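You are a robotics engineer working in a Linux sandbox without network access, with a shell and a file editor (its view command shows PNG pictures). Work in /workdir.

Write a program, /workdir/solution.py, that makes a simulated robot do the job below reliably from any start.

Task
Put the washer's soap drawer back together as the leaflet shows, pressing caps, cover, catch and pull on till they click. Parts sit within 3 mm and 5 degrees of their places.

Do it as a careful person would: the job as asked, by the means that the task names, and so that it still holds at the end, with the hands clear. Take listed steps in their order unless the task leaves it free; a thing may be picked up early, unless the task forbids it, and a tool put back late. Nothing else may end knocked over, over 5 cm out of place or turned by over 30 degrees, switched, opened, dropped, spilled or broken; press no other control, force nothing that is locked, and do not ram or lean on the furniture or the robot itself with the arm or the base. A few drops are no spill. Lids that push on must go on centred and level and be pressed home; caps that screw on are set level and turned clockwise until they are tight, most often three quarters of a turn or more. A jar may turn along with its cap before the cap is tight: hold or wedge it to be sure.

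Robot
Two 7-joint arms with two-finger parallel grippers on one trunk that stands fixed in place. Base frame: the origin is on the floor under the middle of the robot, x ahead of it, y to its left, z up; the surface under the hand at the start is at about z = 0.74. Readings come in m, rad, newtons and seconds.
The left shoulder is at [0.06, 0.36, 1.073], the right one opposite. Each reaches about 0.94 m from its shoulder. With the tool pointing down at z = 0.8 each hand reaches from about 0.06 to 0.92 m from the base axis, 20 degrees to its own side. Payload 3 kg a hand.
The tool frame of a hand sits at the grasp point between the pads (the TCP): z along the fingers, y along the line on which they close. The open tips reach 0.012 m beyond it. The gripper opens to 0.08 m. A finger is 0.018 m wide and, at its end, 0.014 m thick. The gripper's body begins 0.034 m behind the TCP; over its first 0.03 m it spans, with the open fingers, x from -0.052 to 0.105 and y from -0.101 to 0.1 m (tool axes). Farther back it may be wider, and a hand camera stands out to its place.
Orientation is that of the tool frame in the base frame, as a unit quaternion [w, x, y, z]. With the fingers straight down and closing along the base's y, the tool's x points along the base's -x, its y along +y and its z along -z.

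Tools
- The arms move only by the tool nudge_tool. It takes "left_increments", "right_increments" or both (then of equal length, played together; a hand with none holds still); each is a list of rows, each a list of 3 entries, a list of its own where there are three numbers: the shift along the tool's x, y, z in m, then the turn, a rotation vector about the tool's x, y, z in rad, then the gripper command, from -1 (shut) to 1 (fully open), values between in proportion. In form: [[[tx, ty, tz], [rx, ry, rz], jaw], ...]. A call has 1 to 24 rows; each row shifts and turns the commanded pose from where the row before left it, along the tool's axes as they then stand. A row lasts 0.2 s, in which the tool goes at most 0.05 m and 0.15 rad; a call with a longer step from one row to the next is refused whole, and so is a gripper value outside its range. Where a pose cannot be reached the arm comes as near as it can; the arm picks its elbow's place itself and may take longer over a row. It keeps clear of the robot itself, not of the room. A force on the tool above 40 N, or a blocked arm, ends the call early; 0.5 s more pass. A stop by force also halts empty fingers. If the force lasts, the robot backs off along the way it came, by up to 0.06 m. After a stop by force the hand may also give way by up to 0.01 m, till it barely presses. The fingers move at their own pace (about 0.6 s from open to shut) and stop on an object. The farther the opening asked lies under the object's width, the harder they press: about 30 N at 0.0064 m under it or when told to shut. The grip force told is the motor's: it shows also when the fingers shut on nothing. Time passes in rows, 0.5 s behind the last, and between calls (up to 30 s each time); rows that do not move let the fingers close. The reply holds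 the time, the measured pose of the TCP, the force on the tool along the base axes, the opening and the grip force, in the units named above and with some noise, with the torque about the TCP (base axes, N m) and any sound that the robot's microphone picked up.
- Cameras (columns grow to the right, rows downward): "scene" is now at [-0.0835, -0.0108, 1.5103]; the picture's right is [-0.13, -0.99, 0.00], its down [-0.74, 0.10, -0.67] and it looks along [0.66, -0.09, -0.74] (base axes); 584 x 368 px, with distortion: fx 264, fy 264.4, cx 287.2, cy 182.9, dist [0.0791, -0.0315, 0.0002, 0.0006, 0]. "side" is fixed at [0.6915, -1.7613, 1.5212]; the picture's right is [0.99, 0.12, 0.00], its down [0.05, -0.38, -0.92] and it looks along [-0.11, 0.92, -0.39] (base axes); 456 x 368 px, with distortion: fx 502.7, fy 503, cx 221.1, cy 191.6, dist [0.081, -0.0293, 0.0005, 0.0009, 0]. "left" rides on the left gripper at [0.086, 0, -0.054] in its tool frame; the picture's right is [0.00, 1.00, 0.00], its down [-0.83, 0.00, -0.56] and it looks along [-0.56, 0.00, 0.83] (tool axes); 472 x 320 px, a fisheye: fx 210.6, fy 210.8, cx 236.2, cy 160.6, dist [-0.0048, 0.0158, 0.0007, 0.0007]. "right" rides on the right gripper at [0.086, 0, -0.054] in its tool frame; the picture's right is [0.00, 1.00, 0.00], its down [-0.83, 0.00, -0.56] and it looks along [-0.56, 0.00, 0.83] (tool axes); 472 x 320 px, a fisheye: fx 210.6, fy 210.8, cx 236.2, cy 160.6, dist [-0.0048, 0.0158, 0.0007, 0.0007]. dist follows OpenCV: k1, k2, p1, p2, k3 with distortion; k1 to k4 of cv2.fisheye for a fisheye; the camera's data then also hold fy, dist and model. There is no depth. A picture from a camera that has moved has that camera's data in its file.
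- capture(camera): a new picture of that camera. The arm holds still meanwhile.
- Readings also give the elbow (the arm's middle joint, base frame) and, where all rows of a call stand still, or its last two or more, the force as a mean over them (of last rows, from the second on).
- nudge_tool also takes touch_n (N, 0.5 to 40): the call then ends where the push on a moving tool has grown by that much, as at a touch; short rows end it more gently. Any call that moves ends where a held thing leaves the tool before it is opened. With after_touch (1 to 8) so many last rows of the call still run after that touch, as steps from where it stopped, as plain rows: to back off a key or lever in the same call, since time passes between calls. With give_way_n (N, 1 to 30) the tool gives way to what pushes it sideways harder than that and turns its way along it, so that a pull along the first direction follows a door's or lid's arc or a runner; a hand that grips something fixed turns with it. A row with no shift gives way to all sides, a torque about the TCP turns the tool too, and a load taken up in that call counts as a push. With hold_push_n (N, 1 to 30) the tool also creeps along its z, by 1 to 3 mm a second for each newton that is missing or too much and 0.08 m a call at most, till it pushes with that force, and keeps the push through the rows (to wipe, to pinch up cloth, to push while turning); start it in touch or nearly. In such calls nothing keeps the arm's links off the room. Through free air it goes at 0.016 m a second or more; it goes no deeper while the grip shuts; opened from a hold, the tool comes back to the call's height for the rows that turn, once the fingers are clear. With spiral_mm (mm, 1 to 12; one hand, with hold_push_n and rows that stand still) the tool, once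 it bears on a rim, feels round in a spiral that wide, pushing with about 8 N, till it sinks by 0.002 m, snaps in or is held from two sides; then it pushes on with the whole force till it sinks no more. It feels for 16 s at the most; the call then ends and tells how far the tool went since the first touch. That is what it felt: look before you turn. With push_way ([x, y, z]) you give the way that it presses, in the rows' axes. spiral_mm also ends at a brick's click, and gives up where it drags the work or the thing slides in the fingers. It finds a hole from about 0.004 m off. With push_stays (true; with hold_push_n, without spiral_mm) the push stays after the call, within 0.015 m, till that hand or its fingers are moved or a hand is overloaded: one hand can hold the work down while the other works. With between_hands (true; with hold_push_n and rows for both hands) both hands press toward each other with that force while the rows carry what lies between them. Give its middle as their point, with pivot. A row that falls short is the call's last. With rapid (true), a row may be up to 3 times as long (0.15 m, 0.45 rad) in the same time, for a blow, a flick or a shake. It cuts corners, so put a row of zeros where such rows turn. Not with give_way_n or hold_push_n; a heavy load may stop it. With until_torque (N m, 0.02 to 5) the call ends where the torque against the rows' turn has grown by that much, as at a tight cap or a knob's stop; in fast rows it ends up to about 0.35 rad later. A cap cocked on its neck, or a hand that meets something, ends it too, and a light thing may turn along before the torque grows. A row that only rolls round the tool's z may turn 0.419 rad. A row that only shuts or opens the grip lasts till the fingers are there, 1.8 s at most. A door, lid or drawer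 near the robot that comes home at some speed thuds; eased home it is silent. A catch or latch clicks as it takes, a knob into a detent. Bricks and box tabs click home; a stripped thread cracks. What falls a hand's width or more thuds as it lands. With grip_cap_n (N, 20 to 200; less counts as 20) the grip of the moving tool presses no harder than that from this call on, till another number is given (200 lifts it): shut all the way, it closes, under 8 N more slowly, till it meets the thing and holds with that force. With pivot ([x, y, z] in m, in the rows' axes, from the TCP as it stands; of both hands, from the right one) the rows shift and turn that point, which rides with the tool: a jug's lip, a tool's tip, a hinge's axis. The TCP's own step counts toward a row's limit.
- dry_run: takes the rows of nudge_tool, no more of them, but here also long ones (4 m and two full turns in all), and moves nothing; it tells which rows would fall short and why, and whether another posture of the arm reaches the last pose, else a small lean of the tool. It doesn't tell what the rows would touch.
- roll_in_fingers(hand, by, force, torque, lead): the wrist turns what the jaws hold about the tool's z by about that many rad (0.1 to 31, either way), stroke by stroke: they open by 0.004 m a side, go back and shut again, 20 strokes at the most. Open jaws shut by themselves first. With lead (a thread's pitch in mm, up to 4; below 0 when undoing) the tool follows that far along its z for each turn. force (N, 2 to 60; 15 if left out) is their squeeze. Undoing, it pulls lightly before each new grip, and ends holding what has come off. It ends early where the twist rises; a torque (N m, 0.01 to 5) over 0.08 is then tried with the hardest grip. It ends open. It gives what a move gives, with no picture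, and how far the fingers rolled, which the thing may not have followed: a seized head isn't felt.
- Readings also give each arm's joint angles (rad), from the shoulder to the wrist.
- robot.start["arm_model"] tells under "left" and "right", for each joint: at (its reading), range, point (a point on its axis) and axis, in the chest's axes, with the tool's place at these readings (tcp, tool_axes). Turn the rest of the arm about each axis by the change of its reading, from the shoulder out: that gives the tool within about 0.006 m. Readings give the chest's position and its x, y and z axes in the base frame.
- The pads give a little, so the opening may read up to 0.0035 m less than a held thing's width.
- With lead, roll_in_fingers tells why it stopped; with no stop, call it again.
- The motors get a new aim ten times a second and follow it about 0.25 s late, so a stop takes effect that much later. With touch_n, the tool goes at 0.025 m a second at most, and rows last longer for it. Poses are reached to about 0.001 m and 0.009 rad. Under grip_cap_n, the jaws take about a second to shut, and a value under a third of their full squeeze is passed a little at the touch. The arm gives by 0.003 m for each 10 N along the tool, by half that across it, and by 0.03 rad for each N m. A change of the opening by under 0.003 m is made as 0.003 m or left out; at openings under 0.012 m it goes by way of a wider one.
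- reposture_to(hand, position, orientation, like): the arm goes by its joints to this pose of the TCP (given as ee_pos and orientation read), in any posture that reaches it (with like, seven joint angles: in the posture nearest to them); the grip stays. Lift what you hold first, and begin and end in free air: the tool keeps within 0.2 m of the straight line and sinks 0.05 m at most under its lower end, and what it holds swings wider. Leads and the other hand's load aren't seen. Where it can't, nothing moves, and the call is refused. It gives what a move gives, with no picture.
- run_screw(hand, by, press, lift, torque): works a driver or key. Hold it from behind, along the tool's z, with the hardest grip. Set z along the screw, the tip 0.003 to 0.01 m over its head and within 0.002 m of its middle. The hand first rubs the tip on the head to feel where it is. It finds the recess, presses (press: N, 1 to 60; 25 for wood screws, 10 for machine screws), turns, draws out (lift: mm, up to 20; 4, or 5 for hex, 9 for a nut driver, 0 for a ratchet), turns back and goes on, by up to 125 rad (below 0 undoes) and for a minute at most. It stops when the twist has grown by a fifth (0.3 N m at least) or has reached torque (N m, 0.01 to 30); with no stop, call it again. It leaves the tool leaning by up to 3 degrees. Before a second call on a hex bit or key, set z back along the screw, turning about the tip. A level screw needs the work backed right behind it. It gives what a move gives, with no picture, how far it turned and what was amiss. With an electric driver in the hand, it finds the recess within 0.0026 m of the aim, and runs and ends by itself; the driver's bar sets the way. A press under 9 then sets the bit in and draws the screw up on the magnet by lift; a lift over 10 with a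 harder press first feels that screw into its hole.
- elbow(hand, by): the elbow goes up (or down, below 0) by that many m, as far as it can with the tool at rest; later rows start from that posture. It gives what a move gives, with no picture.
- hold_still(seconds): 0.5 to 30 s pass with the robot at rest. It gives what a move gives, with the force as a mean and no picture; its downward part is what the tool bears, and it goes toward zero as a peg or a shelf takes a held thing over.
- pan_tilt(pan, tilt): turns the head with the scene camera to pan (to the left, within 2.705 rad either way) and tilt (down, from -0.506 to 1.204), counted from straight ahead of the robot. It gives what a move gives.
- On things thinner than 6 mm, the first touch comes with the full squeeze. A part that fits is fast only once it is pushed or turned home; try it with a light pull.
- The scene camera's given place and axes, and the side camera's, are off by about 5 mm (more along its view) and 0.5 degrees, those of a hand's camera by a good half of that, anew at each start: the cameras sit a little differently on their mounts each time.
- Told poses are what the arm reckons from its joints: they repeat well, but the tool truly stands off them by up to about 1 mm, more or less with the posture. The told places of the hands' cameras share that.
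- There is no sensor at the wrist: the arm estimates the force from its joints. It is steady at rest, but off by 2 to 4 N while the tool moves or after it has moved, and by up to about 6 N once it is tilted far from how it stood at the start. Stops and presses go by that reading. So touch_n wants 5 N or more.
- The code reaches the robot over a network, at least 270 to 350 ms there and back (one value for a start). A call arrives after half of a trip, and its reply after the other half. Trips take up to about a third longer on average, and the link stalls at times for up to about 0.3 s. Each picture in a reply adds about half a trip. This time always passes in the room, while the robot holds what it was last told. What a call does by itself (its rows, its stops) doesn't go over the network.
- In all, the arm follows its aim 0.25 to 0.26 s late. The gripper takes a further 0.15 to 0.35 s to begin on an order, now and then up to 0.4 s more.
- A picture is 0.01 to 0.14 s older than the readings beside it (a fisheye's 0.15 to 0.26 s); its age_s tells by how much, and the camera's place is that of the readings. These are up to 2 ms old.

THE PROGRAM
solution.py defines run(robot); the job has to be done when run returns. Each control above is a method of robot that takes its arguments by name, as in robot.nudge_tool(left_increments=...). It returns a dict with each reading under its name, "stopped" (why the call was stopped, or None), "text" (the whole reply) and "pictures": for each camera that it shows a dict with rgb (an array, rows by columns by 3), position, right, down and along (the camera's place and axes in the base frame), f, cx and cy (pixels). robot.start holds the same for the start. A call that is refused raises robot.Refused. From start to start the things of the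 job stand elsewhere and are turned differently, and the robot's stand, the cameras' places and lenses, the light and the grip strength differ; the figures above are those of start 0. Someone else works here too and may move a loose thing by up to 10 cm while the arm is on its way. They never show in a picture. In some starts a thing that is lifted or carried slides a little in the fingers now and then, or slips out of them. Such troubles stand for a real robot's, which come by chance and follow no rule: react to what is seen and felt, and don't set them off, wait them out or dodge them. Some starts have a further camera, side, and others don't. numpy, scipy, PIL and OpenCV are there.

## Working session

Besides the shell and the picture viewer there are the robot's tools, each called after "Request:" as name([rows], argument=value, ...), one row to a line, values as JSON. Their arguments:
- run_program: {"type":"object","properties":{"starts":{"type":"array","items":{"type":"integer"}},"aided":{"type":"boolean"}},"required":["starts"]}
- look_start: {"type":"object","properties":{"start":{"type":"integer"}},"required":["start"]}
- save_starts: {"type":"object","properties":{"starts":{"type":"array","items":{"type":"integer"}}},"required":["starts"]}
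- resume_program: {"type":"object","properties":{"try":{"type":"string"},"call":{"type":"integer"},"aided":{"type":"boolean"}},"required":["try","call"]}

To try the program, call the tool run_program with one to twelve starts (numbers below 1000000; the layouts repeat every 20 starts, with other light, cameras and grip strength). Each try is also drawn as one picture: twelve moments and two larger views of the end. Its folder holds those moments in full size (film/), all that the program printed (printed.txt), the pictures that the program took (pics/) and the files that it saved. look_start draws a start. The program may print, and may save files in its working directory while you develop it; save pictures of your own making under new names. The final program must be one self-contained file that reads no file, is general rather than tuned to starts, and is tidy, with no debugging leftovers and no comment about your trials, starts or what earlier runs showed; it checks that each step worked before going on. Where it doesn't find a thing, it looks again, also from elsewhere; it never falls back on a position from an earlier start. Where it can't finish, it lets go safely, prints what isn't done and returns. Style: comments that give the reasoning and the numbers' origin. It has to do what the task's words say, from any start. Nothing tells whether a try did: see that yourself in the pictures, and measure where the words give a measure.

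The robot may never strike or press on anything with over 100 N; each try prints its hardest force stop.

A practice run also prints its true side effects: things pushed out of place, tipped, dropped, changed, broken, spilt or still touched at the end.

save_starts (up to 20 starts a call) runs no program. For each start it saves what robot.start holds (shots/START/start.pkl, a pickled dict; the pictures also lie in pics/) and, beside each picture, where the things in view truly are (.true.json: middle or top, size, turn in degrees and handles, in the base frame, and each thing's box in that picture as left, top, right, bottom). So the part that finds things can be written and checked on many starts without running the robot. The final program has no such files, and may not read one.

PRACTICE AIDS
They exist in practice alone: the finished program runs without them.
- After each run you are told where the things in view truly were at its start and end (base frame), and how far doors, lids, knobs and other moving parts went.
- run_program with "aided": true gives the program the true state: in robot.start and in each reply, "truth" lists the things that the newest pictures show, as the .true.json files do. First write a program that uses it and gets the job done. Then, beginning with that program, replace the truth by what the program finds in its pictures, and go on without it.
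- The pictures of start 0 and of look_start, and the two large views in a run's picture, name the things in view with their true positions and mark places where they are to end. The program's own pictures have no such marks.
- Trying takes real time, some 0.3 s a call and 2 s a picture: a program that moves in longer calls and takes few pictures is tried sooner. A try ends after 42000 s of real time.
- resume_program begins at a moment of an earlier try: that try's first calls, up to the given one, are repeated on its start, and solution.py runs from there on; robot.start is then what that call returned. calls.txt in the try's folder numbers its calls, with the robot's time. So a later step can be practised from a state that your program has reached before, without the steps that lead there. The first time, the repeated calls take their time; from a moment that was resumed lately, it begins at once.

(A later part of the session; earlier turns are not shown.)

View /workdir/w/m.png

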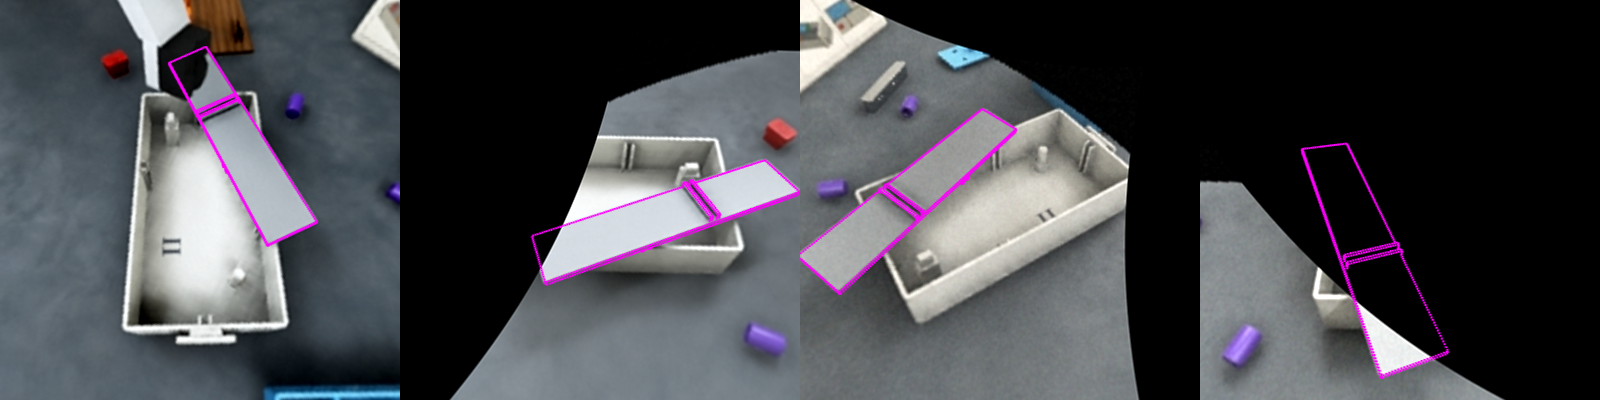

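Request:
run_program(starts=[121,122,123,124,125,126,127,128,129,130,131,136], aided=true)

```text
start 121: the program ran to its end; ended at 1602 s after 671 calls; force stops 4, the hardest at 47 N; side effects: none; picture: runs/014_start121/film.png
truly, at the start (base frame, m): white dispenser body middle [0.556, -0.001, 0.766], turned -83.0 degrees; long grey divider middle [0.776, 0.401, 0.763], turned 108.0 degrees; short green divider middle [0.604, 0.339, 0.772], turned -23.0 degrees; orange liquid gate middle [0.557, 0.228, 0.776], turned -23.0 degrees; light blue softener insert middle [0.587, -0.366, 0.761], turned -63.0 degrees; white front panel middle [0.701, -0.255, 0.775], turned -89.0 degrees; purple siphon cap middle [0.751, -0.147, 0.749], turned 72.0 degrees; purple siphon cap middle [0.811, -0.31, 0.749], turned 0.0 degrees; light blue softener cover middle [0.858, -0.381, 0.753], turned -164.0 degrees; red release catch middle [0.743, 0.186, 0.751], turned -73.0 degrees; silver drawer pull middle [0.747, -0.012, 0.75], turned 102.0 degrees; wooden drying rack middle [0.613, 0.27, 0.751], turned -113.0 degrees; leaflet middle [0.992, 0.054, 0.873], turned -85.0 degrees
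truly, at the end (base frame, m): white dispenser body middle [0.559, 0.0, 0.766], turned -83.0 degrees; long grey divider middle [0.558, 0.004, 0.767], turned 97.0 degrees; short green divider middle [0.592, -0.022, 0.77], turned 97.0 degrees; orange liquid gate middle [0.524, 0.03, 0.774], turned 97.0 degrees; light blue softener insert middle [0.584, 0.051, 0.765], turned -83.0 degrees; white front panel middle [0.576, -0.134, 0.776], turned -83.0 degrees; purple siphon cap middle [0.581, 0.079, 0.769], turned -170.0 degrees; purple siphon cap middle [0.599, -0.067, 0.77], turned 12.0 degrees; light blue softener cover middle [0.584, 0.051, 0.792], turned -83.0 degrees; red release catch middle [0.516, 0.091, 0.787], turned -83.0 degrees; silver drawer pull middle [0.578, -0.145, 0.773], turned -83.0 degrees

start 122: the program ran to its end; ended at 1332 s after 581 calls; force stops 0; side effects: none; picture: runs/014_start122/film.png
truly, at the start (base frame, m): white dispenser body middle [0.488, -0.101, 0.766], turned -118.0 degrees; long grey divider middle [0.476, 0.298, 0.763], turned 105.0 degrees; short green divider middle [0.64, 0.206, 0.772], turned 0.0 degrees; orange liquid gate middle [0.64, 0.086, 0.776], turned 0.0 degrees; light blue softener insert middle [0.409, -0.298, 0.761], turned 9.0 degrees; white front panel middle [0.615, -0.53, 0.775], turned -143.0 degrees; purple siphon cap middle [0.77, 0.124, 0.749], turned -174.0 degrees; purple siphon cap middle [0.901, 0.159, 0.749], turned 127.0 degrees; light blue softener cover middle [0.709, -0.382, 0.753], turned 153.0 degrees; red release catch middle [0.739, -0.256, 0.751], turned -3.0 degrees; silver drawer pull middle [0.662, -0.222, 0.75], turned -3.0 degrees; wooden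 drying rack middle [0.675, 0.146, 0.751], turned -90.0 degrees; leaflet middle [0.912, -0.102, 0.873], turned -91.0 degrees
truly, at the end (base frame, m): white dispenser body middle [0.491, -0.103, 0.766], turned -117.0 degrees; long grey divider middle [0.492, -0.099, 0.767], turned 63.0 degrees; short green divider middle [0.506, -0.14, 0.77], turned -117.0 degrees; orange liquid gate middle [0.479, -0.058, 0.774], turned -117.0 degrees; light blue softener insert middle [0.539, -0.074, 0.765], turned -117.0 degrees; white front panel middle [0.43, -0.224, 0.776], turned -117.0 degrees; purple siphon cap middle [0.486, -0.18, 0.77], turned 54.0 degrees; light blue softener cover middle [0.539, -0.074, 0.792], turned 63.0 degrees; red release catch middle [0.507, -0.003, 0.787], turned 62.0 degrees; silver drawer pull middle [0.425, -0.233, 0.773], turned -118.0 degrees

start 123: the program ran to its end; ended at 1218 s after 516 calls; force stops 0; side effects: none; picture: runs/014_start123/film.png
truly, at the start (base frame, m): white dispenser body middle [0.587, -0.049, 0.766], turned -156.0 degrees; long grey divider middle [0.576, 0.4, 0.763], turned -60.0 degrees; short green divider middle [0.7, 0.264, 0.772], turned 19.0 degrees; orange liquid gate middle [0.74, 0.151, 0.776], turned 19.0 degrees; light blue softener insert middle [0.788, -0.601, 0.761], turned 15.0 degrees; white front panel middle [0.582, -0.315, 0.775], turned -119.0 degrees; purple siphon cap middle [0.633, -0.205, 0.749], turned 123.0 degrees; purple siphon cap middle [0.802, -0.243, 0.749], turned 146.0 degrees; light blue softener cover middle [0.825, -0.456, 0.753], turned 170.0 degrees; red release catch middle [0.697, -0.326, 0.751], turned -147.0 degrees; silver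 drawer pull middle [0.768, -0.152, 0.75], turned -16.0 degrees
truly, at the end (base frame, m): white dispenser body middle [0.588, -0.049, 0.766], turned -157.0 degrees; long grey divider middle [0.592, -0.047, 0.767], turned 23.0 degrees; short green divider middle [0.577, -0.088, 0.77], turned 23.0 degrees; orange liquid gate middle [0.608, -0.006, 0.774], turned 24.0 degrees; light blue softener insert middle [0.644, -0.059, 0.765], turned -157.0 degrees; white front panel middle [0.464, -0.103, 0.776], turned -157.0 degrees; purple siphon cap middle [0.535, -0.105, 0.77], turned 121.0 degrees; light blue softener cover middle [0.644, -0.059, 0.792], turned -157.0 degrees; red release catch middle [0.665, 0.017, 0.787], turned 23.0 degrees; silver drawer pull middle [0.455, -0.107, 0.773], turned 23.0 degrees

start 124: the program ran to its end; ended at 1577 s after 688 calls; force stops 0; side effects: none; picture: runs/014_start124/film.png
truly, at the start (base frame, m): white dispenser body middle [0.615, 0.002, 0.766], turned -26.0 degrees; long grey divider middle [0.68, 0.153, 0.763], turned -5.0 degrees; short green divider middle [0.627, 0.399, 0.772], turned 10.0 degrees; orange liquid gate middle [0.649, 0.281, 0.776], turned 10.0 degrees; light blue softener insert middle [0.674, -0.275, 0.761], turned -103.0 degrees; white front panel middle [0.697, -0.463, 0.775], turned 157.0 degrees; purple siphon cap middle [0.829, 0.226, 0.749], turned 30.0 degrees; purple siphon cap middle [0.789, 0.072, 0.749], turned 73.0 degrees; light blue softener cover middle [0.845, -0.277, 0.753], turned 159.0 degrees; red release catch middle [0.76, -0.19, 0.751], turned -168.0 degrees; silver drawer pull middle [0.549, -0.189, 0.75], turned -28.0 degrees;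 wooden drying rack middle [0.672, 0.347, 0.751], turned -80.0 degrees; leaflet middle [0.995, 0.018, 0.873], turned -86.0 degrees
truly, at the end (base frame, m): white dispenser body middle [0.616, 0.0, 0.766], turned -25.0 degrees; long grey divider middle [0.612, 0.002, 0.767], turned 155.0 degrees; short green divider middle [0.653, 0.017, 0.77], turned -26.0 degrees; orange liquid gate middle [0.572, -0.013, 0.774], turned -25.0 degrees; light blue softener insert middle [0.586, 0.047, 0.765], turned -25.0 degrees; white front panel middle [0.697, -0.463, 0.775], turned 157.0 degrees; purple siphon cap middle [0.693, -0.002, 0.77], turned -126.0 degrees; light blue softener cover middle [0.586, 0.047, 0.792], turned -25.0 degrees; red release catch middle [0.76, -0.19, 0.751], turned -168.0 degrees; silver drawer pull middle [0.549, -0.189, 0.75], turned -28.0 degrees; wooden drying rack middle [0.672, 0.347, 0.751], turned -79.0 degrees
Not fitted: cover, catch, panel, pull.

start 125: the program ran to its end; ended at 1604 s after 697 calls; force stops 0; side effects: none; picture: runs/014_start125/film.png
truly, at the start (base frame, m): white dispenser body middle [0.476, -0.057, 0.766], turned 52.0 degrees; long grey divider middle [0.784, 0.31, 0.763], turned -93.0 degrees; short green divider middle [0.63, 0.41, 0.772], turned 0.0 degrees; orange liquid gate middle [0.63, 0.29, 0.776], turned 0.0 degrees; light blue softener insert middle [0.433, -0.275, 0.761], turned -164.0 degrees; white front panel middle [0.765, -0.411, 0.775], turned -75.0 degrees; purple siphon cap middle [0.508, 0.394, 0.749], turned -133.0 degrees; purple siphon cap middle [0.664, 0.075, 0.749], turned -14.0 degrees; light blue softener cover middle [0.802, -0.289, 0.753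], turned 3.0 degrees; red release catch middle [0.705, -0.01, 0.751], turned -168.0 degrees; silver drawer pull middle [0.73, -0.134, 0.75], turned 136.0 degrees; wooden drying rack middle [0.665, 0.35, 0.751], turned -90.0 degrees
truly, at the end (base frame, m): white dispenser body middle [0.474, -0.059, 0.766], turned 53.0 degrees; long grey divider middle [0.472, -0.063, 0.767], turned 53.0 degrees; short green divider middle [0.465, -0.021, 0.77], turned 53.0 degrees; orange liquid gate middle [0.478, -0.106, 0.774], turned 53.0 degrees; light blue softener insert middle [0.422, -0.078, 0.765], turned 53.0 degrees; white front panel middle [0.555, 0.049, 0.776], turned 53.0 degrees; purple siphon cap middle [0.491, 0.016, 0.77], turned 126.0 degrees; light blue softener cover middle [0.422, -0.078, 0.792], turned 53.0 degrees; red release catch middle [0.441, -0.155, 0.787], turned 53.0 degrees; silver drawer pull middle [0.561, 0.058, 0.773], turned 53.0 degrees; wooden drying rack middle [0.664, 0.35, 0.751], turned -90.0 degrees

start 126: the program did not end by itself; ended at 69 s after 32 calls; force stops 0; side effects: none; picture: runs/014_start126/film.png
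truly, at the start (base frame, m): white dispenser body middle [0.61, 0.121, 0.766], turned -17.0 degrees; long grey divider middle [0.542, 0.394, 0.763], turned 83.0 degrees; short green divider middle [0.611, 0.443, 0.772], turned 14.0 degrees; orange liquid gate middle [0.641, 0.327, 0.776], turned 14.0 degrees; light blue softener insert middle [0.537, -0.253, 0.761], turned -115.0 degrees; white front panel middle [0.614, -0.424, 0.775], turned 179.0 degrees; purple siphon cap middle [0.773, 0.26, 0.749], turned -63.0 degrees; purple siphon cap middle [0.794, 0.043, 0.749], turned 67.0 degrees; light blue softener cover middle [0.734, -0.23, 0.753], turned -119.0 degrees; red release catch middle [0.793, 0.111, 0.751], turned -153.0 degrees; silver drawer pull middle [0.473, -0.082, 0.75], turned 58.0 degrees; wooden drying rack middle [0.66, 0.394, 0.751], turned -76.0 degrees
truly, at the end (base frame, m): white dispenser body middle [0.61, 0.121, 0.766], turned -17.0 degrees; long grey divider middle [0.542, 0.394, 0.763], turned 83.0 degrees; short green divider middle [0.611, 0.443, 0.772], turned 14.0 degrees; orange liquid gate middle [0.641, 0.327, 0.776], turned 14.0 degrees; light blue softener insert middle [0.537, -0.253, 0.761], turned -115.0 degrees; white front panel middle [0.614, -0.424, 0.775], turned 179.0 degrees; purple siphon cap middle [0.773, 0.26, 0.749], turned -63.0 degrees; purple siphon cap middle [0.794, 0.043, 0.749], turned 67.0 degrees; light blue softener cover middle [0.734, -0.23, 0.753], turned -119.0 degrees; red release catch middle [0.793, 0.111, 0.751], turned -153.0 degrees; silver drawer pull middle [0.473, -0.082, 0.75], turned 58.0 degrees; wooden drying rack middle [0.66, 0.394, 0.751], turned -76.0 degrees; leaflet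 middle [0.948, 0.098, 0.873], turned -83.0 degrees

start 127: the program did not end by itself; ended at 72 s after 32 calls; force stops 0; side effects: none; picture: runs/014_start127/film.png
truly, at the start (base frame, m): white dispenser body middle [0.58, 0.015, 0.766], turned -89.0 degrees; long grey divider middle [0.425, 0.167, 0.763], turned -111.0 degrees; short green divider middle [0.641, 0.362, 0.772], turned -3.0 degrees; orange liquid gate middle [0.635, 0.242, 0.776], turned -3.0 degrees; light blue softener insert middle [0.463, -0.188, 0.761], turned 28.0 degrees; white front panel middle [0.539, -0.546, 0.775], turned 26.0 degrees; purple siphon cap middle [0.713, 0.149, 0.749], turned -21.0 degrees; purple siphon cap middle [0.693, -0.018, 0.749], turned 40.0 degrees; light blue softener cover middle [0.699, -0.369, 0.753], turned 109.0 degrees; red release catch middle [0.742, -0.198, 0.751], turned 34.0 degrees; silver drawer pull middle [0.77, -0.029, 0.75], turned 33.0 degrees; wooden drying rack middle [0.673, 0.301, 0.751], turned -93.0 degrees
truly, at the end (base frame, m): white dispenser body middle [0.58, 0.015, 0.766], turned -89.0 degrees; long grey divider middle [0.425, 0.167, 0.763], turned -111.0 degrees; short green divider middle [0.641, 0.362, 0.772], turned -3.0 degrees; orange liquid gate middle [0.635, 0.242, 0.776], turned -3.0 degrees; light blue softener insert middle [0.463, -0.188, 0.761], turned 28.0 degrees; white front panel middle [0.539, -0.546, 0.775], turned 26.0 degrees; purple siphon cap middle [0.713, 0.149, 0.749], turned -21.0 degrees; purple siphon cap middle [0.693, -0.018, 0.749], turned 40.0 degrees; light blue softener cover middle [0.699, -0.369, 0.753], turned 109.0 degrees; red release catch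 middle [0.742, -0.198, 0.751], turned 34.0 degrees; silver drawer pull middle [0.77, -0.029, 0.75], turned 33.0 degrees; wooden drying rack middle [0.673, 0.301, 0.751], turned -93.0 degrees; leaflet middle [0.94, -0.04, 0.873], turned -96.0 degrees

start 128: the program ran to its end; ended at 1183 s after 496 calls; force stops 0; side effects: none; picture: runs/014_start128/film.png
truly, at the start (base frame, m): white dispenser body middle [0.551, 0.006, 0.766], turned -5.0 degrees; long grey divider middle [0.762, 0.231, 0.763], turned 98.0 degrees; short green divider middle [0.553, 0.33, 0.772], turned 31.0 degrees; orange liquid gate middle [0.614, 0.227, 0.776], turned 31.0 degrees; light blue softener insert middle [0.449, -0.366, 0.761], turned -54.0 degrees; white front panel middle [0.783, -0.537, 0.775], turned -119.0 degrees; purple siphon cap middle [0.485, -0.104, 0.749], turned 41.0 degrees; purple siphon cap middle [0.717, -0.034, 0.749], turned -80.0 degrees; light blue softener cover middle [0.681, -0.341, 0.753], turned 133.0 degrees; red release catch middle [0.67, -0.1, 0.751], turned 87.0 degrees; silver drawer pull middle [0.641, -0.215, 0.75], turned -44.0 degrees; wooden drying rack middle [0.613, 0.297, 0.751], turned -59.0 degrees
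truly, at the end (base frame, m): white dispenser body middle [0.556, 0.005, 0.766], turned -5.0 degrees; long grey divider middle [0.552, 0.005, 0.767], turned 175.0 degrees; short green divider middle [0.584, 0.033, 0.77], turned -5.0 degrees; orange liquid gate middle [0.519, -0.023, 0.774], turned -5.0 degrees; light blue softener insert middle [0.512, 0.038, 0.765], turned -5.0 degrees; white front panel middle [0.69, -0.008, 0.776], turned -5.0 degrees; purple siphon cap middle [0.484, 0.04, 0.769], turned 62.0 degrees; purple siphon cap middle [0.629, 0.029, 0.77], turned -143.0 degrees; light blue softener cover middle [0.512, 0.038, 0.792], turned -5.0 degrees; red release catch middle [0.457, -0.017, 0.787], turned -6.0 degrees; silver drawer pull middle [0.7, -0.009, 0.773], turned -5.0 degrees; wooden drying rack middle [0.613, 0.297, 0.751], turned -59.0 degrees

start 129: the program ran to its end; ended at 2560 s after 1102 calls; force stops 3, the hardest at 79 N; side effects: sd pull on the floor; picture: runs/014_start129/film.png
truly, at the start (base frame, m): white dispenser body middle [0.593, -0.13, 0.766], turned 69.0 degrees; long grey divider middle [0.888, 0.142, 0.769], turned -97.0 degrees; short green divider middle [0.803, 0.224, 0.772], turned -3.0 degrees; orange liquid gate middle [0.797, 0.103, 0.776], turned -3.0 degrees; light blue softener insert middle [0.823, -0.335, 0.761], turned 132.0 degrees; white front panel middle [0.725, -0.599, 0.775], turned -100.0 degrees; purple siphon cap middle [0.767, 0.004, 0.749], turned 163.0 degrees; purple siphon cap middle [0.73, -0.361, 0.749], turned -73.0 degrees; light blue softener cover middle [0.703, -0.45, 0.753], turned -2.0 degrees; red release catch middle [0.807, -0.091,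 0.751], turned 116.0 degrees; silver drawer pull middle [0.858, -0.171, 0.75], turned -114.0 degrees; wooden drying rack middle [0.835, 0.162, 0.751], turned -93.0 degrees
truly, at the end (base frame, m): white dispenser body middle [0.594, -0.129, 0.766], turned 69.0 degrees; long grey divider middle [0.593, -0.133, 0.767], turned 69.0 degrees; short green divider middle [0.574, -0.094, 0.77], turned 68.0 degrees; orange liquid gate middle [0.611, -0.173, 0.774], turned 69.0 degrees; light blue softener insert middle [0.548, -0.163, 0.765], turned 69.0 degrees; white front panel middle [0.643, -0.004, 0.776], turned 69.0 degrees; purple siphon cap middle [0.538, -0.189, 0.769], turned 65.0 degrees; purple siphon cap middle [0.591, -0.052, 0.77], turned -156.0 degrees; light blue softener cover middle [0.548, -0.163, 0.792], turned -111.0 degrees; red release catch middle [0.588, -0.23, 0.787], turned -112.0 degrees; silver drawer pull middle [0.434, 0.63, 0.01], turned 112.0 degrees
Not fitted: pull.

start 130: the program ran to its end; ended at 1377 s after 595 calls; force stops 0; side effects: none; picture: runs/014_start130/film.png
truly, at the start (base frame, m): white dispenser body middle [0.494, 0.137, 0.766], turned -76.0 degrees; long grey divider middle [0.753, 0.421, 0.768], turned -142.0 degrees; short green divider middle [0.638, 0.423, 0.772], turned -1.0 degrees; orange liquid gate middle [0.637, 0.303, 0.776], turned -1.0 degrees; light blue softener insert middle [0.55, -0.453, 0.761], turned -57.0 degrees; white front panel middle [0.515, -0.178, 0.775], turned 20.0 degrees; purple siphon cap middle [0.799, 0.178, 0.749], turned -171.0 degrees; purple siphon cap middle [0.802, 0.22, 0.749], turned 83.0 degrees; light blue softener cover middle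 [0.769, -0.301, 0.753], turned -150.0 degrees; red release catch middle [0.623, -0.033, 0.751], turned -124.0 degrees; silver drawer pull middle [0.657, 0.185, 0.75], turned -63.0 degrees; wooden drying rack middle [0.673, 0.363, 0.751], turned -91.0 degrees
truly, at the end (base frame, m): white dispenser body middle [0.495, 0.135, 0.766], turned -77.0 degrees; long grey divider middle [0.494, 0.138, 0.767], turned -76.0 degrees; short green divider middle [0.531, 0.116, 0.77], turned -75.0 degrees; orange liquid gate middle [0.458, 0.161, 0.774], turned -78.0 degrees; light blue softener insert middle [0.514, 0.187, 0.765], turned -76.0 degrees; white front panel middle [0.526, 0.004, 0.776], turned -77.0 degrees; purple siphon cap middle [0.542, 0.074, 0.77], turned -19.0 degrees; light blue softener cover middle [0.514, 0.187, 0.792], turned -76.0 degrees; red release catch middle [0.442, 0.222, 0.787], turned -77.0 degrees; silver drawer pull middle [0.529, -0.006, 0.773], turned 103.0 degrees; wooden drying rack middle [0.673, 0.363, 0.751], turned -90.0 degrees

start 131: the program ran to its end; ended at 2228 s after 1053 calls; force stops 4, the hardest at 62 N; side effects: none; picture: runs/014_start131/film.png
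truly, at the start (base frame, m): white dispenser body middle [0.589, -0.01, 0.766], turned -70.0 degrees; long grey divider middle [0.777, 0.266, 0.763], turned 58.0 degrees; short green divider middle [0.659, 0.436, 0.772], turned -11.0 degrees; orange liquid gate middle [0.637, 0.318, 0.776], turned -11.0 degrees; light blue softener insert middle [0.575, -0.245, 0.761], turned 116.0 degrees; white front panel middle [0.509, -0.398, 0.775], turned 91.0 degrees; purple siphon cap middle [0.737, 0.045, 0.749], turned -48.0 degrees; purple siphon cap middle [0.722, 0.112, 0.749], turned 0.0 degrees; light blue softener cover middle [0.784, -0.142, 0.753], turned -98.0 degrees; red release catch middle [0.786, 0.046, 0.751], turned 113.0 degrees; silver drawer pull middle [0.902, -0.342, 0.75], turned 177.0 degrees; wooden drying rack middle [0.682, 0.37, 0.751], turned -101.0 degrees
truly, at the end (base frame, m): white dispenser body middle [0.593, -0.01, 0.766], turned -70.0 degrees; long grey divider middle [0.591, -0.005, 0.767], turned -70.0 degrees; short green divider middle [0.631, -0.023, 0.77], turned 109.0 degrees; orange liquid gate middle [0.553, 0.013, 0.774], turned 110.0 degrees; light blue softener insert middle [0.606, 0.046, 0.765], turned -70.0 degrees; white front panel middle [0.638, -0.137, 0.776], turned -70.0 degrees; purple siphon cap middle [0.646, -0.066, 0.77], turned -115.0 degrees; purple siphon cap middle [0.597, 0.073, 0.769], turned -161.0 degrees; light blue softener cover middle [0.606, 0.046, 0.792], turned -70.0 degrees; red release catch middle [0.531, 0.071, 0.787], turned 109.0 degrees; silver drawer pull middle [0.645, -0.169, 0.749], turned -65.0 degrees; wooden drying rack middle [0.679, 0.37, 0.751], turned -103.0 degrees
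Not fitted: pull.

start 136: the program ran to its end; ended at 1175 s after 543 calls; force stops 1, the hardest at 49 N; side effects: none; picture: runs/014_start136/film.png
truly, at the start (base frame, m): white dispenser body middle [0.504, -0.137, 0.766], turned -126.0 degrees; long grey divider middle [0.757, 0.127, 0.769], turned -121.0 degrees; short green divider middle [0.728, 0.214, 0.772], turned -31.0 degrees; orange liquid gate middle [0.666, 0.111, 0.776], turned -31.0 degrees; light blue softener insert middle [0.487, -0.356, 0.761], turned 144.0 degrees; white front panel middle [0.771, -0.644, 0.775], turned 49.0 degrees; purple siphon cap middle [0.686, -0.091, 0.749], turned 32.0 degrees; purple siphon cap middle [0.69, -0.252, 0.749], turned 106.0 degrees; light blue softener cover middle [0.667, -0.433, 0.753], turned -121.0 degrees; red release catch middle [0.542, 0.105, 0.751], turned 177.0 degrees; silver drawer pull middle [0.746, -0.28, 0.75], turned -175.0 degrees
truly, at the end (base frame, m): white dispenser body middle [0.572, -0.09, 0.766], turned -126.0 degrees; long grey divider middle [0.574, -0.087, 0.767], turned 54.0 degrees; short green divider middle [0.581, -0.129, 0.77], turned 54.0 degrees; orange liquid gate middle [0.567, -0.045, 0.774], turned 54.0 degrees; light blue softener insert middle [0.624, -0.071, 0.765], turned -126.0 degrees; white front panel middle [0.493, -0.2, 0.776], turned -126.0 degrees; purple siphon cap middle [0.556, -0.166, 0.77], turned 133.0 degrees; purple siphon cap middle [0.641, -0.048, 0.769], turned 115.0 degrees; light blue softener cover middle [0.624, -0.071, 0.792], turned -126.0 degrees; red release catch middle [0.603, 0.006, 0.787], turned -125.0 degrees; silver drawer pull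 middle [0.487, -0.208, 0.773], turned 54.0 degrees
```

```bash
cd /workdir && python3 w/sum.py 014 1100; for s in 126 127; do echo == $s; cat runs/014_start$s/printed.txt | tail -5; tail -4 runs/014_start$s/out.txt | cut -c1-200; tail -2 runs/014_start$s/calls.txt | cut -c1-200; done
```

```text
121 divider@47 -0 | green@79 1 | gate@115 0 | insert@152 0 | cap1:table@184 1 -1 cap1:table@209 0 cap1@230 19 2 *snap | cap2:table@269 0 cap2:table@292 -1 cap2@314 19 18 19 18 1 *snap | cover@371 1 *snap hunt@395:0.35 | catch@411 2 *snap | panel@445 0 | pull@480 
   !!488 the hand was stopped in line<align<insert; pull@507 
   !!515 the hand was stopped in line<align<insert; pull:table@534 0 pull@555 
   !!564 the hand was stopped in line<align<insert; pull@583 
   !!591 the hand was stopped in line<align<insert; pull:table@610 0 pull@631 hunt@655:0.55 press *snap 1 | end 671 2038
122 divider@48 -0 | green@80 0 | gate@115 0 | insert@150 0 | cap1:table@186 1 -1 cap1:table@208 -2 cap1@230 2 *snap | [254] SHORT ['left hand out of reach, approached as far as the arm can: row 3 (row 3: the arm is stretched; sh [255] SHORT ['left hand out of reach, approached as far as the arm can: row 1 (row 1: the arm is stretched; sh cap2:table@266 1 cap2:table@293 2 cap2:table@315 0 cap2@336 2 *snap | 
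   !!363 the cover has been moved in pick; cover~:table@398 0 cover@420 6 1 *snap hunt@452:0.34 | catch@466 2 *snap | panel@499 51 51 51 0 | pull@546 press *snap 0 | end 581 1698
123 divider@47 0 | green@82 0 | gate@114 -0 | insert@150 
   !!151 the part slipped out of the fingers in play<follow<travel<align; insert@166 0 | cap1:table@203 1 -0 cap1:table@226 -0 cap1@247 2 *snap | cap2:table@283 4 -0 cap2:table@306 0 cap2@327 1 *snap | cover@362 1 *snap hunt@390:0.39 | catch@404 2 *snap | 
   !!437 the part slipped out of the fingers in play<line<lift<pick; panel@452 -0 | pull@484 press *snap 0 | end 516 1598
124 divider@47 | green@82 0 | gate@117 0 | insert@153 -0 | cap1:table@186 -1 
   !!203 the cap has been moved in pick; cap1@239 19 1 *snap | cap2:table@279 0 cap2@301 2 *snap | cover@335 3 *snap hunt@359:0.17 
   !!359 the cover is not where it was in accept<_acc<inspect; 
   !!378 no view of the cover in look<inspect; 
   !!396 no view of the cover in look<inspect; 
   !!414 no view of the cover in look<inspect; 
   !!433 no view of the cover in look<inspect; 
   !!451 no view of the cover in look<inspect; 
   !!469 no view of the cover in look<inspect; 
   !!487 no view of the cover in look<inspect; 
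   !!505 no view of the cover in look<inspect; 
   !!523 no view of the cover in look<inspect; 
   !!542 no view of the cover in look<inspect; 
   !!560 no view of the cover in look<inspect; 
   !!578 no view of the cover in look<inspect; 
   !!596 no view of the cover in look<inspect; 
   !!614 no view of the cover in look<inspect; 
   !!632 no view of the cover in look<inspect; 
   !!651 no view of the cover in look<inspect; 
   !!669 no view of the cover in look<inspect; 
   !!687 no vi
125 divider@48 -0 | green@81 44 43 46 46 0 | gate@136 1 | insert@171 0 | cap1:table@204 -0 -1 cap1:table@227 -1 
   !!244 the cap has been moved in pick; cap1@278 19 2 *snap | -1 cap2:table@322 -1 cap2@344 19 19 20 19 19 2 *snap | cover~:table@409 -0 cover@431 1 *snap hunt@455:0.31 
   !!455 the cover is not where it was in accept<_acc<inspect; 
   !!473 no view of the cover in look<inspect; 
   !!491 no view of the cover in look<inspect; 
   !!509 no view of the cover in look<inspect; 
   !!527 no view of the cover in look<inspect; 
   !!545 no view of the cover in look<inspect; LOST:cover hunt@572:0.35 | catch@587 2 *snap | panel@625 -0 | pull@660 press *snap 1 hunt@696:0.36 | end 697 1964
126 
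127 
128 divider@47 -0 | green@79 0 | gate@114 43 -0 | insert@156 [161] SHORT ['left hand out of reach, approached as far as the arm can: row 14 (row 14: the arm would meet the [162] SHORT ['left hand out of reach, approached as far as the arm can: row 1 (row 1: the arm would meet the o 
   !!162 the hand fell short of its goal in follow<watch<align<insert; insert@181 -0 | cap1:table@214 -1 cap1@235 2 *snap | cap2:table@268 1 cap2:table@290 -0 cap2@311 2 *snap | cover@345 3 press 1 *snap hunt@382:0.43 | catch@397 2 *snap | panel@431 -0 | pull@464 press 0 *snap | end 496 1623
129 divider~:table@47 0 divider@69 -0 | green@102 -0 | gate@138 0 | insert@175 -0 | cap1:table@213 2 cap1:table@239 2 -1 cap1:table@262 -0 cap1@283 2 *snap | cap2:table@322 -0 cap2@344 19 19 2 *snap | cover@389 [394] SHORT ['left hand out of reach, approached as far as the arm can: row 18 (row 18: the arm would meet the [395] SHORT ['left hand out of reach, approached as far as the arm can: row 2 (row 2: the arm would meet the o 
   !!395 the hand fell short of its goal in follow<watch<align<insert; cover@414 [420] SHORT ['left hand out of reach, approached as far as the arm can: row 7 (row 7: the arm would meet the o [421] SHORT ['left hand out of reach, approached as far as the arm can: row 1 (row 1: the arm would meet the o 
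   !!421 the hand fell short of its goal in follow<watch<align<insert; cover:table@440 -0 cover@462 2 *snap | catch@497 2 *snap | panel@532 51 51 51 -0 | pull@581 
   !!592 the hand was stopped in line<align<insert; pull@611 
   !!622 the hand was stopped in line<align<insert; pull:table@641 0 pull@663 
   !!674 the hand was stopped in line<align<insert; *thud 
  
130 divider@47 [52] SHORT ['right hand out of reach, approached as far as the arm can: row 18 (row 18: the arm would meet the [53] SHORT ['right hand out of reach, approached as far as the arm can: row 1 (row 1: the arm would meet the o 
   !!53 the hand fell short of its goal in follow<watch<align<insert; 
   !!56 the part slipped out of the fingers in play<follow<survey<look_round; divider:pass@89 divider@102 -0 | green@140 0 | gate@172 0 | insert@208 -0 | cap1:table@246 5 cap1:table@275 1 1 cap1:table@300 2 cap1@321 1 *snap | cap2:table@358 5 0 cap2:table@383 1 cap2@406 18 1 *snap | 2 cover@446 1 *snap hunt@471:0.41 | catch@485 2 *snap | panel@519 0 | pull@556 hunt@580:0.49 press *snap 3 | end 595 1675
131 
   !!25 the body moved while the cameras were being set in calibrate<survey<look_round; divider@73 
   !!75 the divider is not seen in the fingers in in_fingers<align<insert; divider@92 
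   !!95 the divider is not seen in the fingers in in_fingers<align<insert; divider:table@112 -0 divider@136 -0 | green@170 44 46 45 44 0 | gate@226 1 | insert@264 | cap1:table@297 1 cap1:table@321 -2 cap1@342 2 *snap | cap2:table@376 1 cap2:table@398 -0 cap2@419 1 *snap | cover@455 0 *snap hunt@480:0.35 | catch@496 2 *snap | panel@530 1 | pull~:table@566 1 pull@589 
   !!603 the hand was stopped in line<align<insert; pull@622 
   !!636 the hand was stopped in line<align<insert; pull:table@656 49 
   !!660 the place is taken in put_down; pull:table@678 -1 pull@701 
   !!715 the hand was stopped in line<align<insert; pull@734 11 pull:pass@774 pull@787 6 
   !!815 no grasp within reach in next_carry; 
   !!837 no grasp within reach in next_carry; 
   !!861 no grasp within reach in next_carry; 
   !!888 no grasp within reach in next_carry; 
   !!911 no grasp within reach in next_carry; 
   !!934 no gras
136 
   !!32 the body moved while the cameras were being set in calibrate<survey<look_round; divider@79 -0 | green@112 0 | gate@148 0 | insert@187 0 | -0 cap1:table@220 1 cap1@242 19 2 *snap | cap2:table@286 1 -1 cap2:table@309 -0 cap2@330 2 *snap | cover@367 6 1 *snap hunt@399:0.43 | catch@414 2 *snap | panel@449 0 | pull@482 
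   !!491 the hand was stopped in line<align<insert; pull@512 press *snap 1 | end 543 1505
== 126
  [32] locate body 0.80/0.00 moved 3.0 up [ 0.   -0.01  1.  ] err [ 1.8  1.6 -1.5]
  [32] calibrate fit body moved [-0.9 -1.1  2.3  0.   0.   0.3] sup [0.78 0.84 0.8 ] [ 837 1152 1166] err [0.6 0.9 0.7]
  [32] calibrate fit body moved [ 1.   1.1  2.3 -0.  -0.   0.1] sup [0.65 0.75 0.73] [ 853 1179 1118] err [-8.1  3.5  0.8]
  mounts [-0.24 -1.05 -4.18 -0.22 -0.15  0.13] [ 0.4  -2.22 -3.31 -0.02  0.14 -0.29] table 0.7407
31 68.3 s nudge_tool
32 68.7 s capture
== 127
  [32] locate body 0.75/0.00 moved 4.4 up [ 0. -0.  1.] err [ 2.7 -2.8  3.2]
  [32] calibrate fit body moved [-1.6 -1.2 -2.8  0.   0.  -0.2] sup [0.78 0.83 0.74] [1178  875  858] err [ 1.4 -1.3  0.4]
  [32] calibrate fit body moved [ 1.7  1.2 -2.7 -0.  -0.  -0.2] sup [0.71 0.72 0.67] [1203  854  848] err [1.3 7.9 0.5]
  mounts [-2.42  0.06  1.68 -0.31 -0.01 -0.24] [ 4.04 -2.43  2.78 -0.12  0.34  0.26] table 0.7404
31 71.2 s nudge_tool
32 71.6 s capture
```

```bash
cd /workdir && ls -la runs/014_start126 runs/014_start126/pics | head -50; cat runs/014_start126/printed.txt; free -m; nproc; cat /sys/fs/cgroup/memory.max /sys/fs/cgroup/memory.events /sys/fs/cgroup/memory.peak 2>/dev/null; du -sh runs; df -h /workdir | tail -1
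```

```text
runs/014_start126:
total 1524
drwxr-xr-x  4 agent agent    4096 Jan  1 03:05 .
drwxr-xr-x 46 agent agent    4096 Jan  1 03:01 ..
-rw-r--r--  1 agent agent     616 Jan  1  1970 calls.txt
drwxr-xr-x  2 agent agent    4096 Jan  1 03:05 film
-rw-r--r--  1 agent agent 1415092 Jan  1  1970 film.png
-rw-r--r--  1 agent agent     792 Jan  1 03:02 out.txt
drwxr-xr-x  2 agent agent    4096 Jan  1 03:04 pics
-rw-r--r--  1 agent agent       0 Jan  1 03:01 printed.txt
-rw-r--r--  1 agent agent  114869 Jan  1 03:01 solution.py

runs/014_start126/pics:
total 3492
drwxr-xr-x 2 agent agent   4096 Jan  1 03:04 .
drwxr-xr-x 4 agent agent   4096 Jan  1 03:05 ..
-rw-r--r-- 1 agent agent    268 Jan  1  1970 000_left.json
-rw-r--r-- 1 agent agent 188772 Jan  1  1970 000_left.png
-rw-r--r-- 1 agent agent    273 Jan  1  1970 000_right.json
-rw-r--r-- 1 agent agent 184139 Jan  1  1970 000_right.png
-rw-r--r-- 1 agent agent    274 Jan  1  1970 000_scene.json
-rw-r--r-- 1 agent agent 265181 Jan  1  1970 000_scene.png
-rw-r--r-- 1 agent agent    271 Jan  1  1970 000_side.json
-rw-r--r-- 1 agent agent 254814 Jan  1  1970 000_side.png
-rw-r--r-- 1 agent agent    265 Jan  1  1970 004_left.json
-rw-r--r-- 1 agent agent 178781 Jan  1  1970 004_left.png
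-rw-r--r-- 1 agent agent    270 Jan  1  1970 006_left.json
-rw-r--r-- 1 agent agent 185176 Jan  1  1970 006_left.png
-rw-r--r-- 1 agent agent    271 Jan  1  1970 009_left.json
-rw-r--r-- 1 agent agent 192751 Jan  1  1970 009_left.png
-rw-r--r-- 1 agent agent    268 Jan  1  1970 011_left.json
-rw-r--r-- 1 agent agent 184624 Jan  1  1970 011_left.png
-rw-r--r-- 1 agent agent    272 Jan  1  1970 015_right.json
-rw-r--r-- 1 agent agent 168490 Jan  1  1970 015_right.png
-rw-r--r-- 1 agent agent    273 Jan  1  1970 017_right.json
-rw-r--r-- 1 agent agent 171636 Jan  1  1970 017_right.png
-rw-r--r-- 1 agent agent    272 Jan  1  1970 020_right.json
-rw-r--r-- 1 agent agent 181312 Jan  1  1970 020_right.png
-rw-r--r-- 1 agent agent    276 Jan  1  1970 022_right.json
-rw-r--r-- 1 agent agent 176285 Jan  1  1970 022_right.png
-rw-r--r-- 1 agent agent    274 Jan  1  1970 026_left.json
-rw-r--r-- 1 agent agent 187487 Jan  1  1970 026_left.png
-rw-r--r-- 1 agent agent    273 Jan  1  1970 029_left.json
-rw-r--r-- 1 agent agent 189261 Jan  1  1970 029_left.png
-rw-r--r-- 1 agent agent    273 Jan  1  1970 031_left.json
-rw-r--r-- 1 agent agent 189003 Jan  1  1970 031_left.png
-rw-r--r-- 1 agent agent    272 Jan  1  1970 036_right.json
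-rw-r--r-- 1 agent agent 188491 Jan  1  1970 036_right.png
-rw-r--r-- 1 agent agent    270 Jan  1  1970 038_right.json
-rw-r--r-- 1 agent agent 178594 Jan  1  1970 038_right.png
               total        used        free      shared  buff/cache   available
Mem:            3984         292        3776          13          78        3691
Swap:              0           0           0
2
2.9G	runs
/dev/vda        252G  4.4G   77G   6% /
```

```bash
cd /workdir; ls; ls src w runs | head -100; wc -l src/*.py; free -m; nproc
```

```text
pics
runs
shots
solution.py
src
start0
w
runs:
002_start7
003_start7
004_start12
005_start12
005_start8
007_start12
008_start0
009_start101
009_start102
009_start103
009_start104
009_start105
009_start106
009_start107
009_start108
009_start109
009_start110
010_start19
010_start4
011_start13
011_start16
011_start19
011_start4
012_start13
012_start19
012_start4
013_start0
013_start13
013_start16
013_start19
013_start4
013_start7
014_start121
014_start122
014_start123
014_start124
014_start125
014_start126
014_start127
014_start128
014_start129
014_start130
014_start131
014_start136

src:
a_geo.py
b_shape.py
c_parts.py
d_fit.py
e_arm.py
f_move.py
g_find.py
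h_plan.py
i_look.py
j_job.py

w:
base0.py
build.py
cal12.pkl
cam.py
capend.py
ddrop.py
dlog.py
dtrace.py
fits.py
hv.py
layouts.pkl
layouts.py
leaf.png
leaf.py
lib.py
m.png
m1.png
m2.png
m3.png
meas.py
meas2.py
mont.py
ov.py
plan_view.py
poses12.pkl
rp.py
rp2.py
scenes0.png
scenes1.png
show.py
sub.py
sub2.py
sum.py
sv.py
t1.py
t10.py
t2.py
t3.py
t4.py
t5.py
t5.sh
    88 src/a_geo.py
   174 src/b_shape.py
   125 src/c_parts.py
   300 src/d_fit.py
   106 src/e_arm.py
   230 src/f_move.py
   190 src/g_find.py
   268 src/h_plan.py
   312 src/i_look.py
   276 src/j_job.py
  2069 total
               total        used        free      shared  buff/cache   available
Mem:            3984         293        3776          13          79        3691
Swap:              0           0           0
2
```

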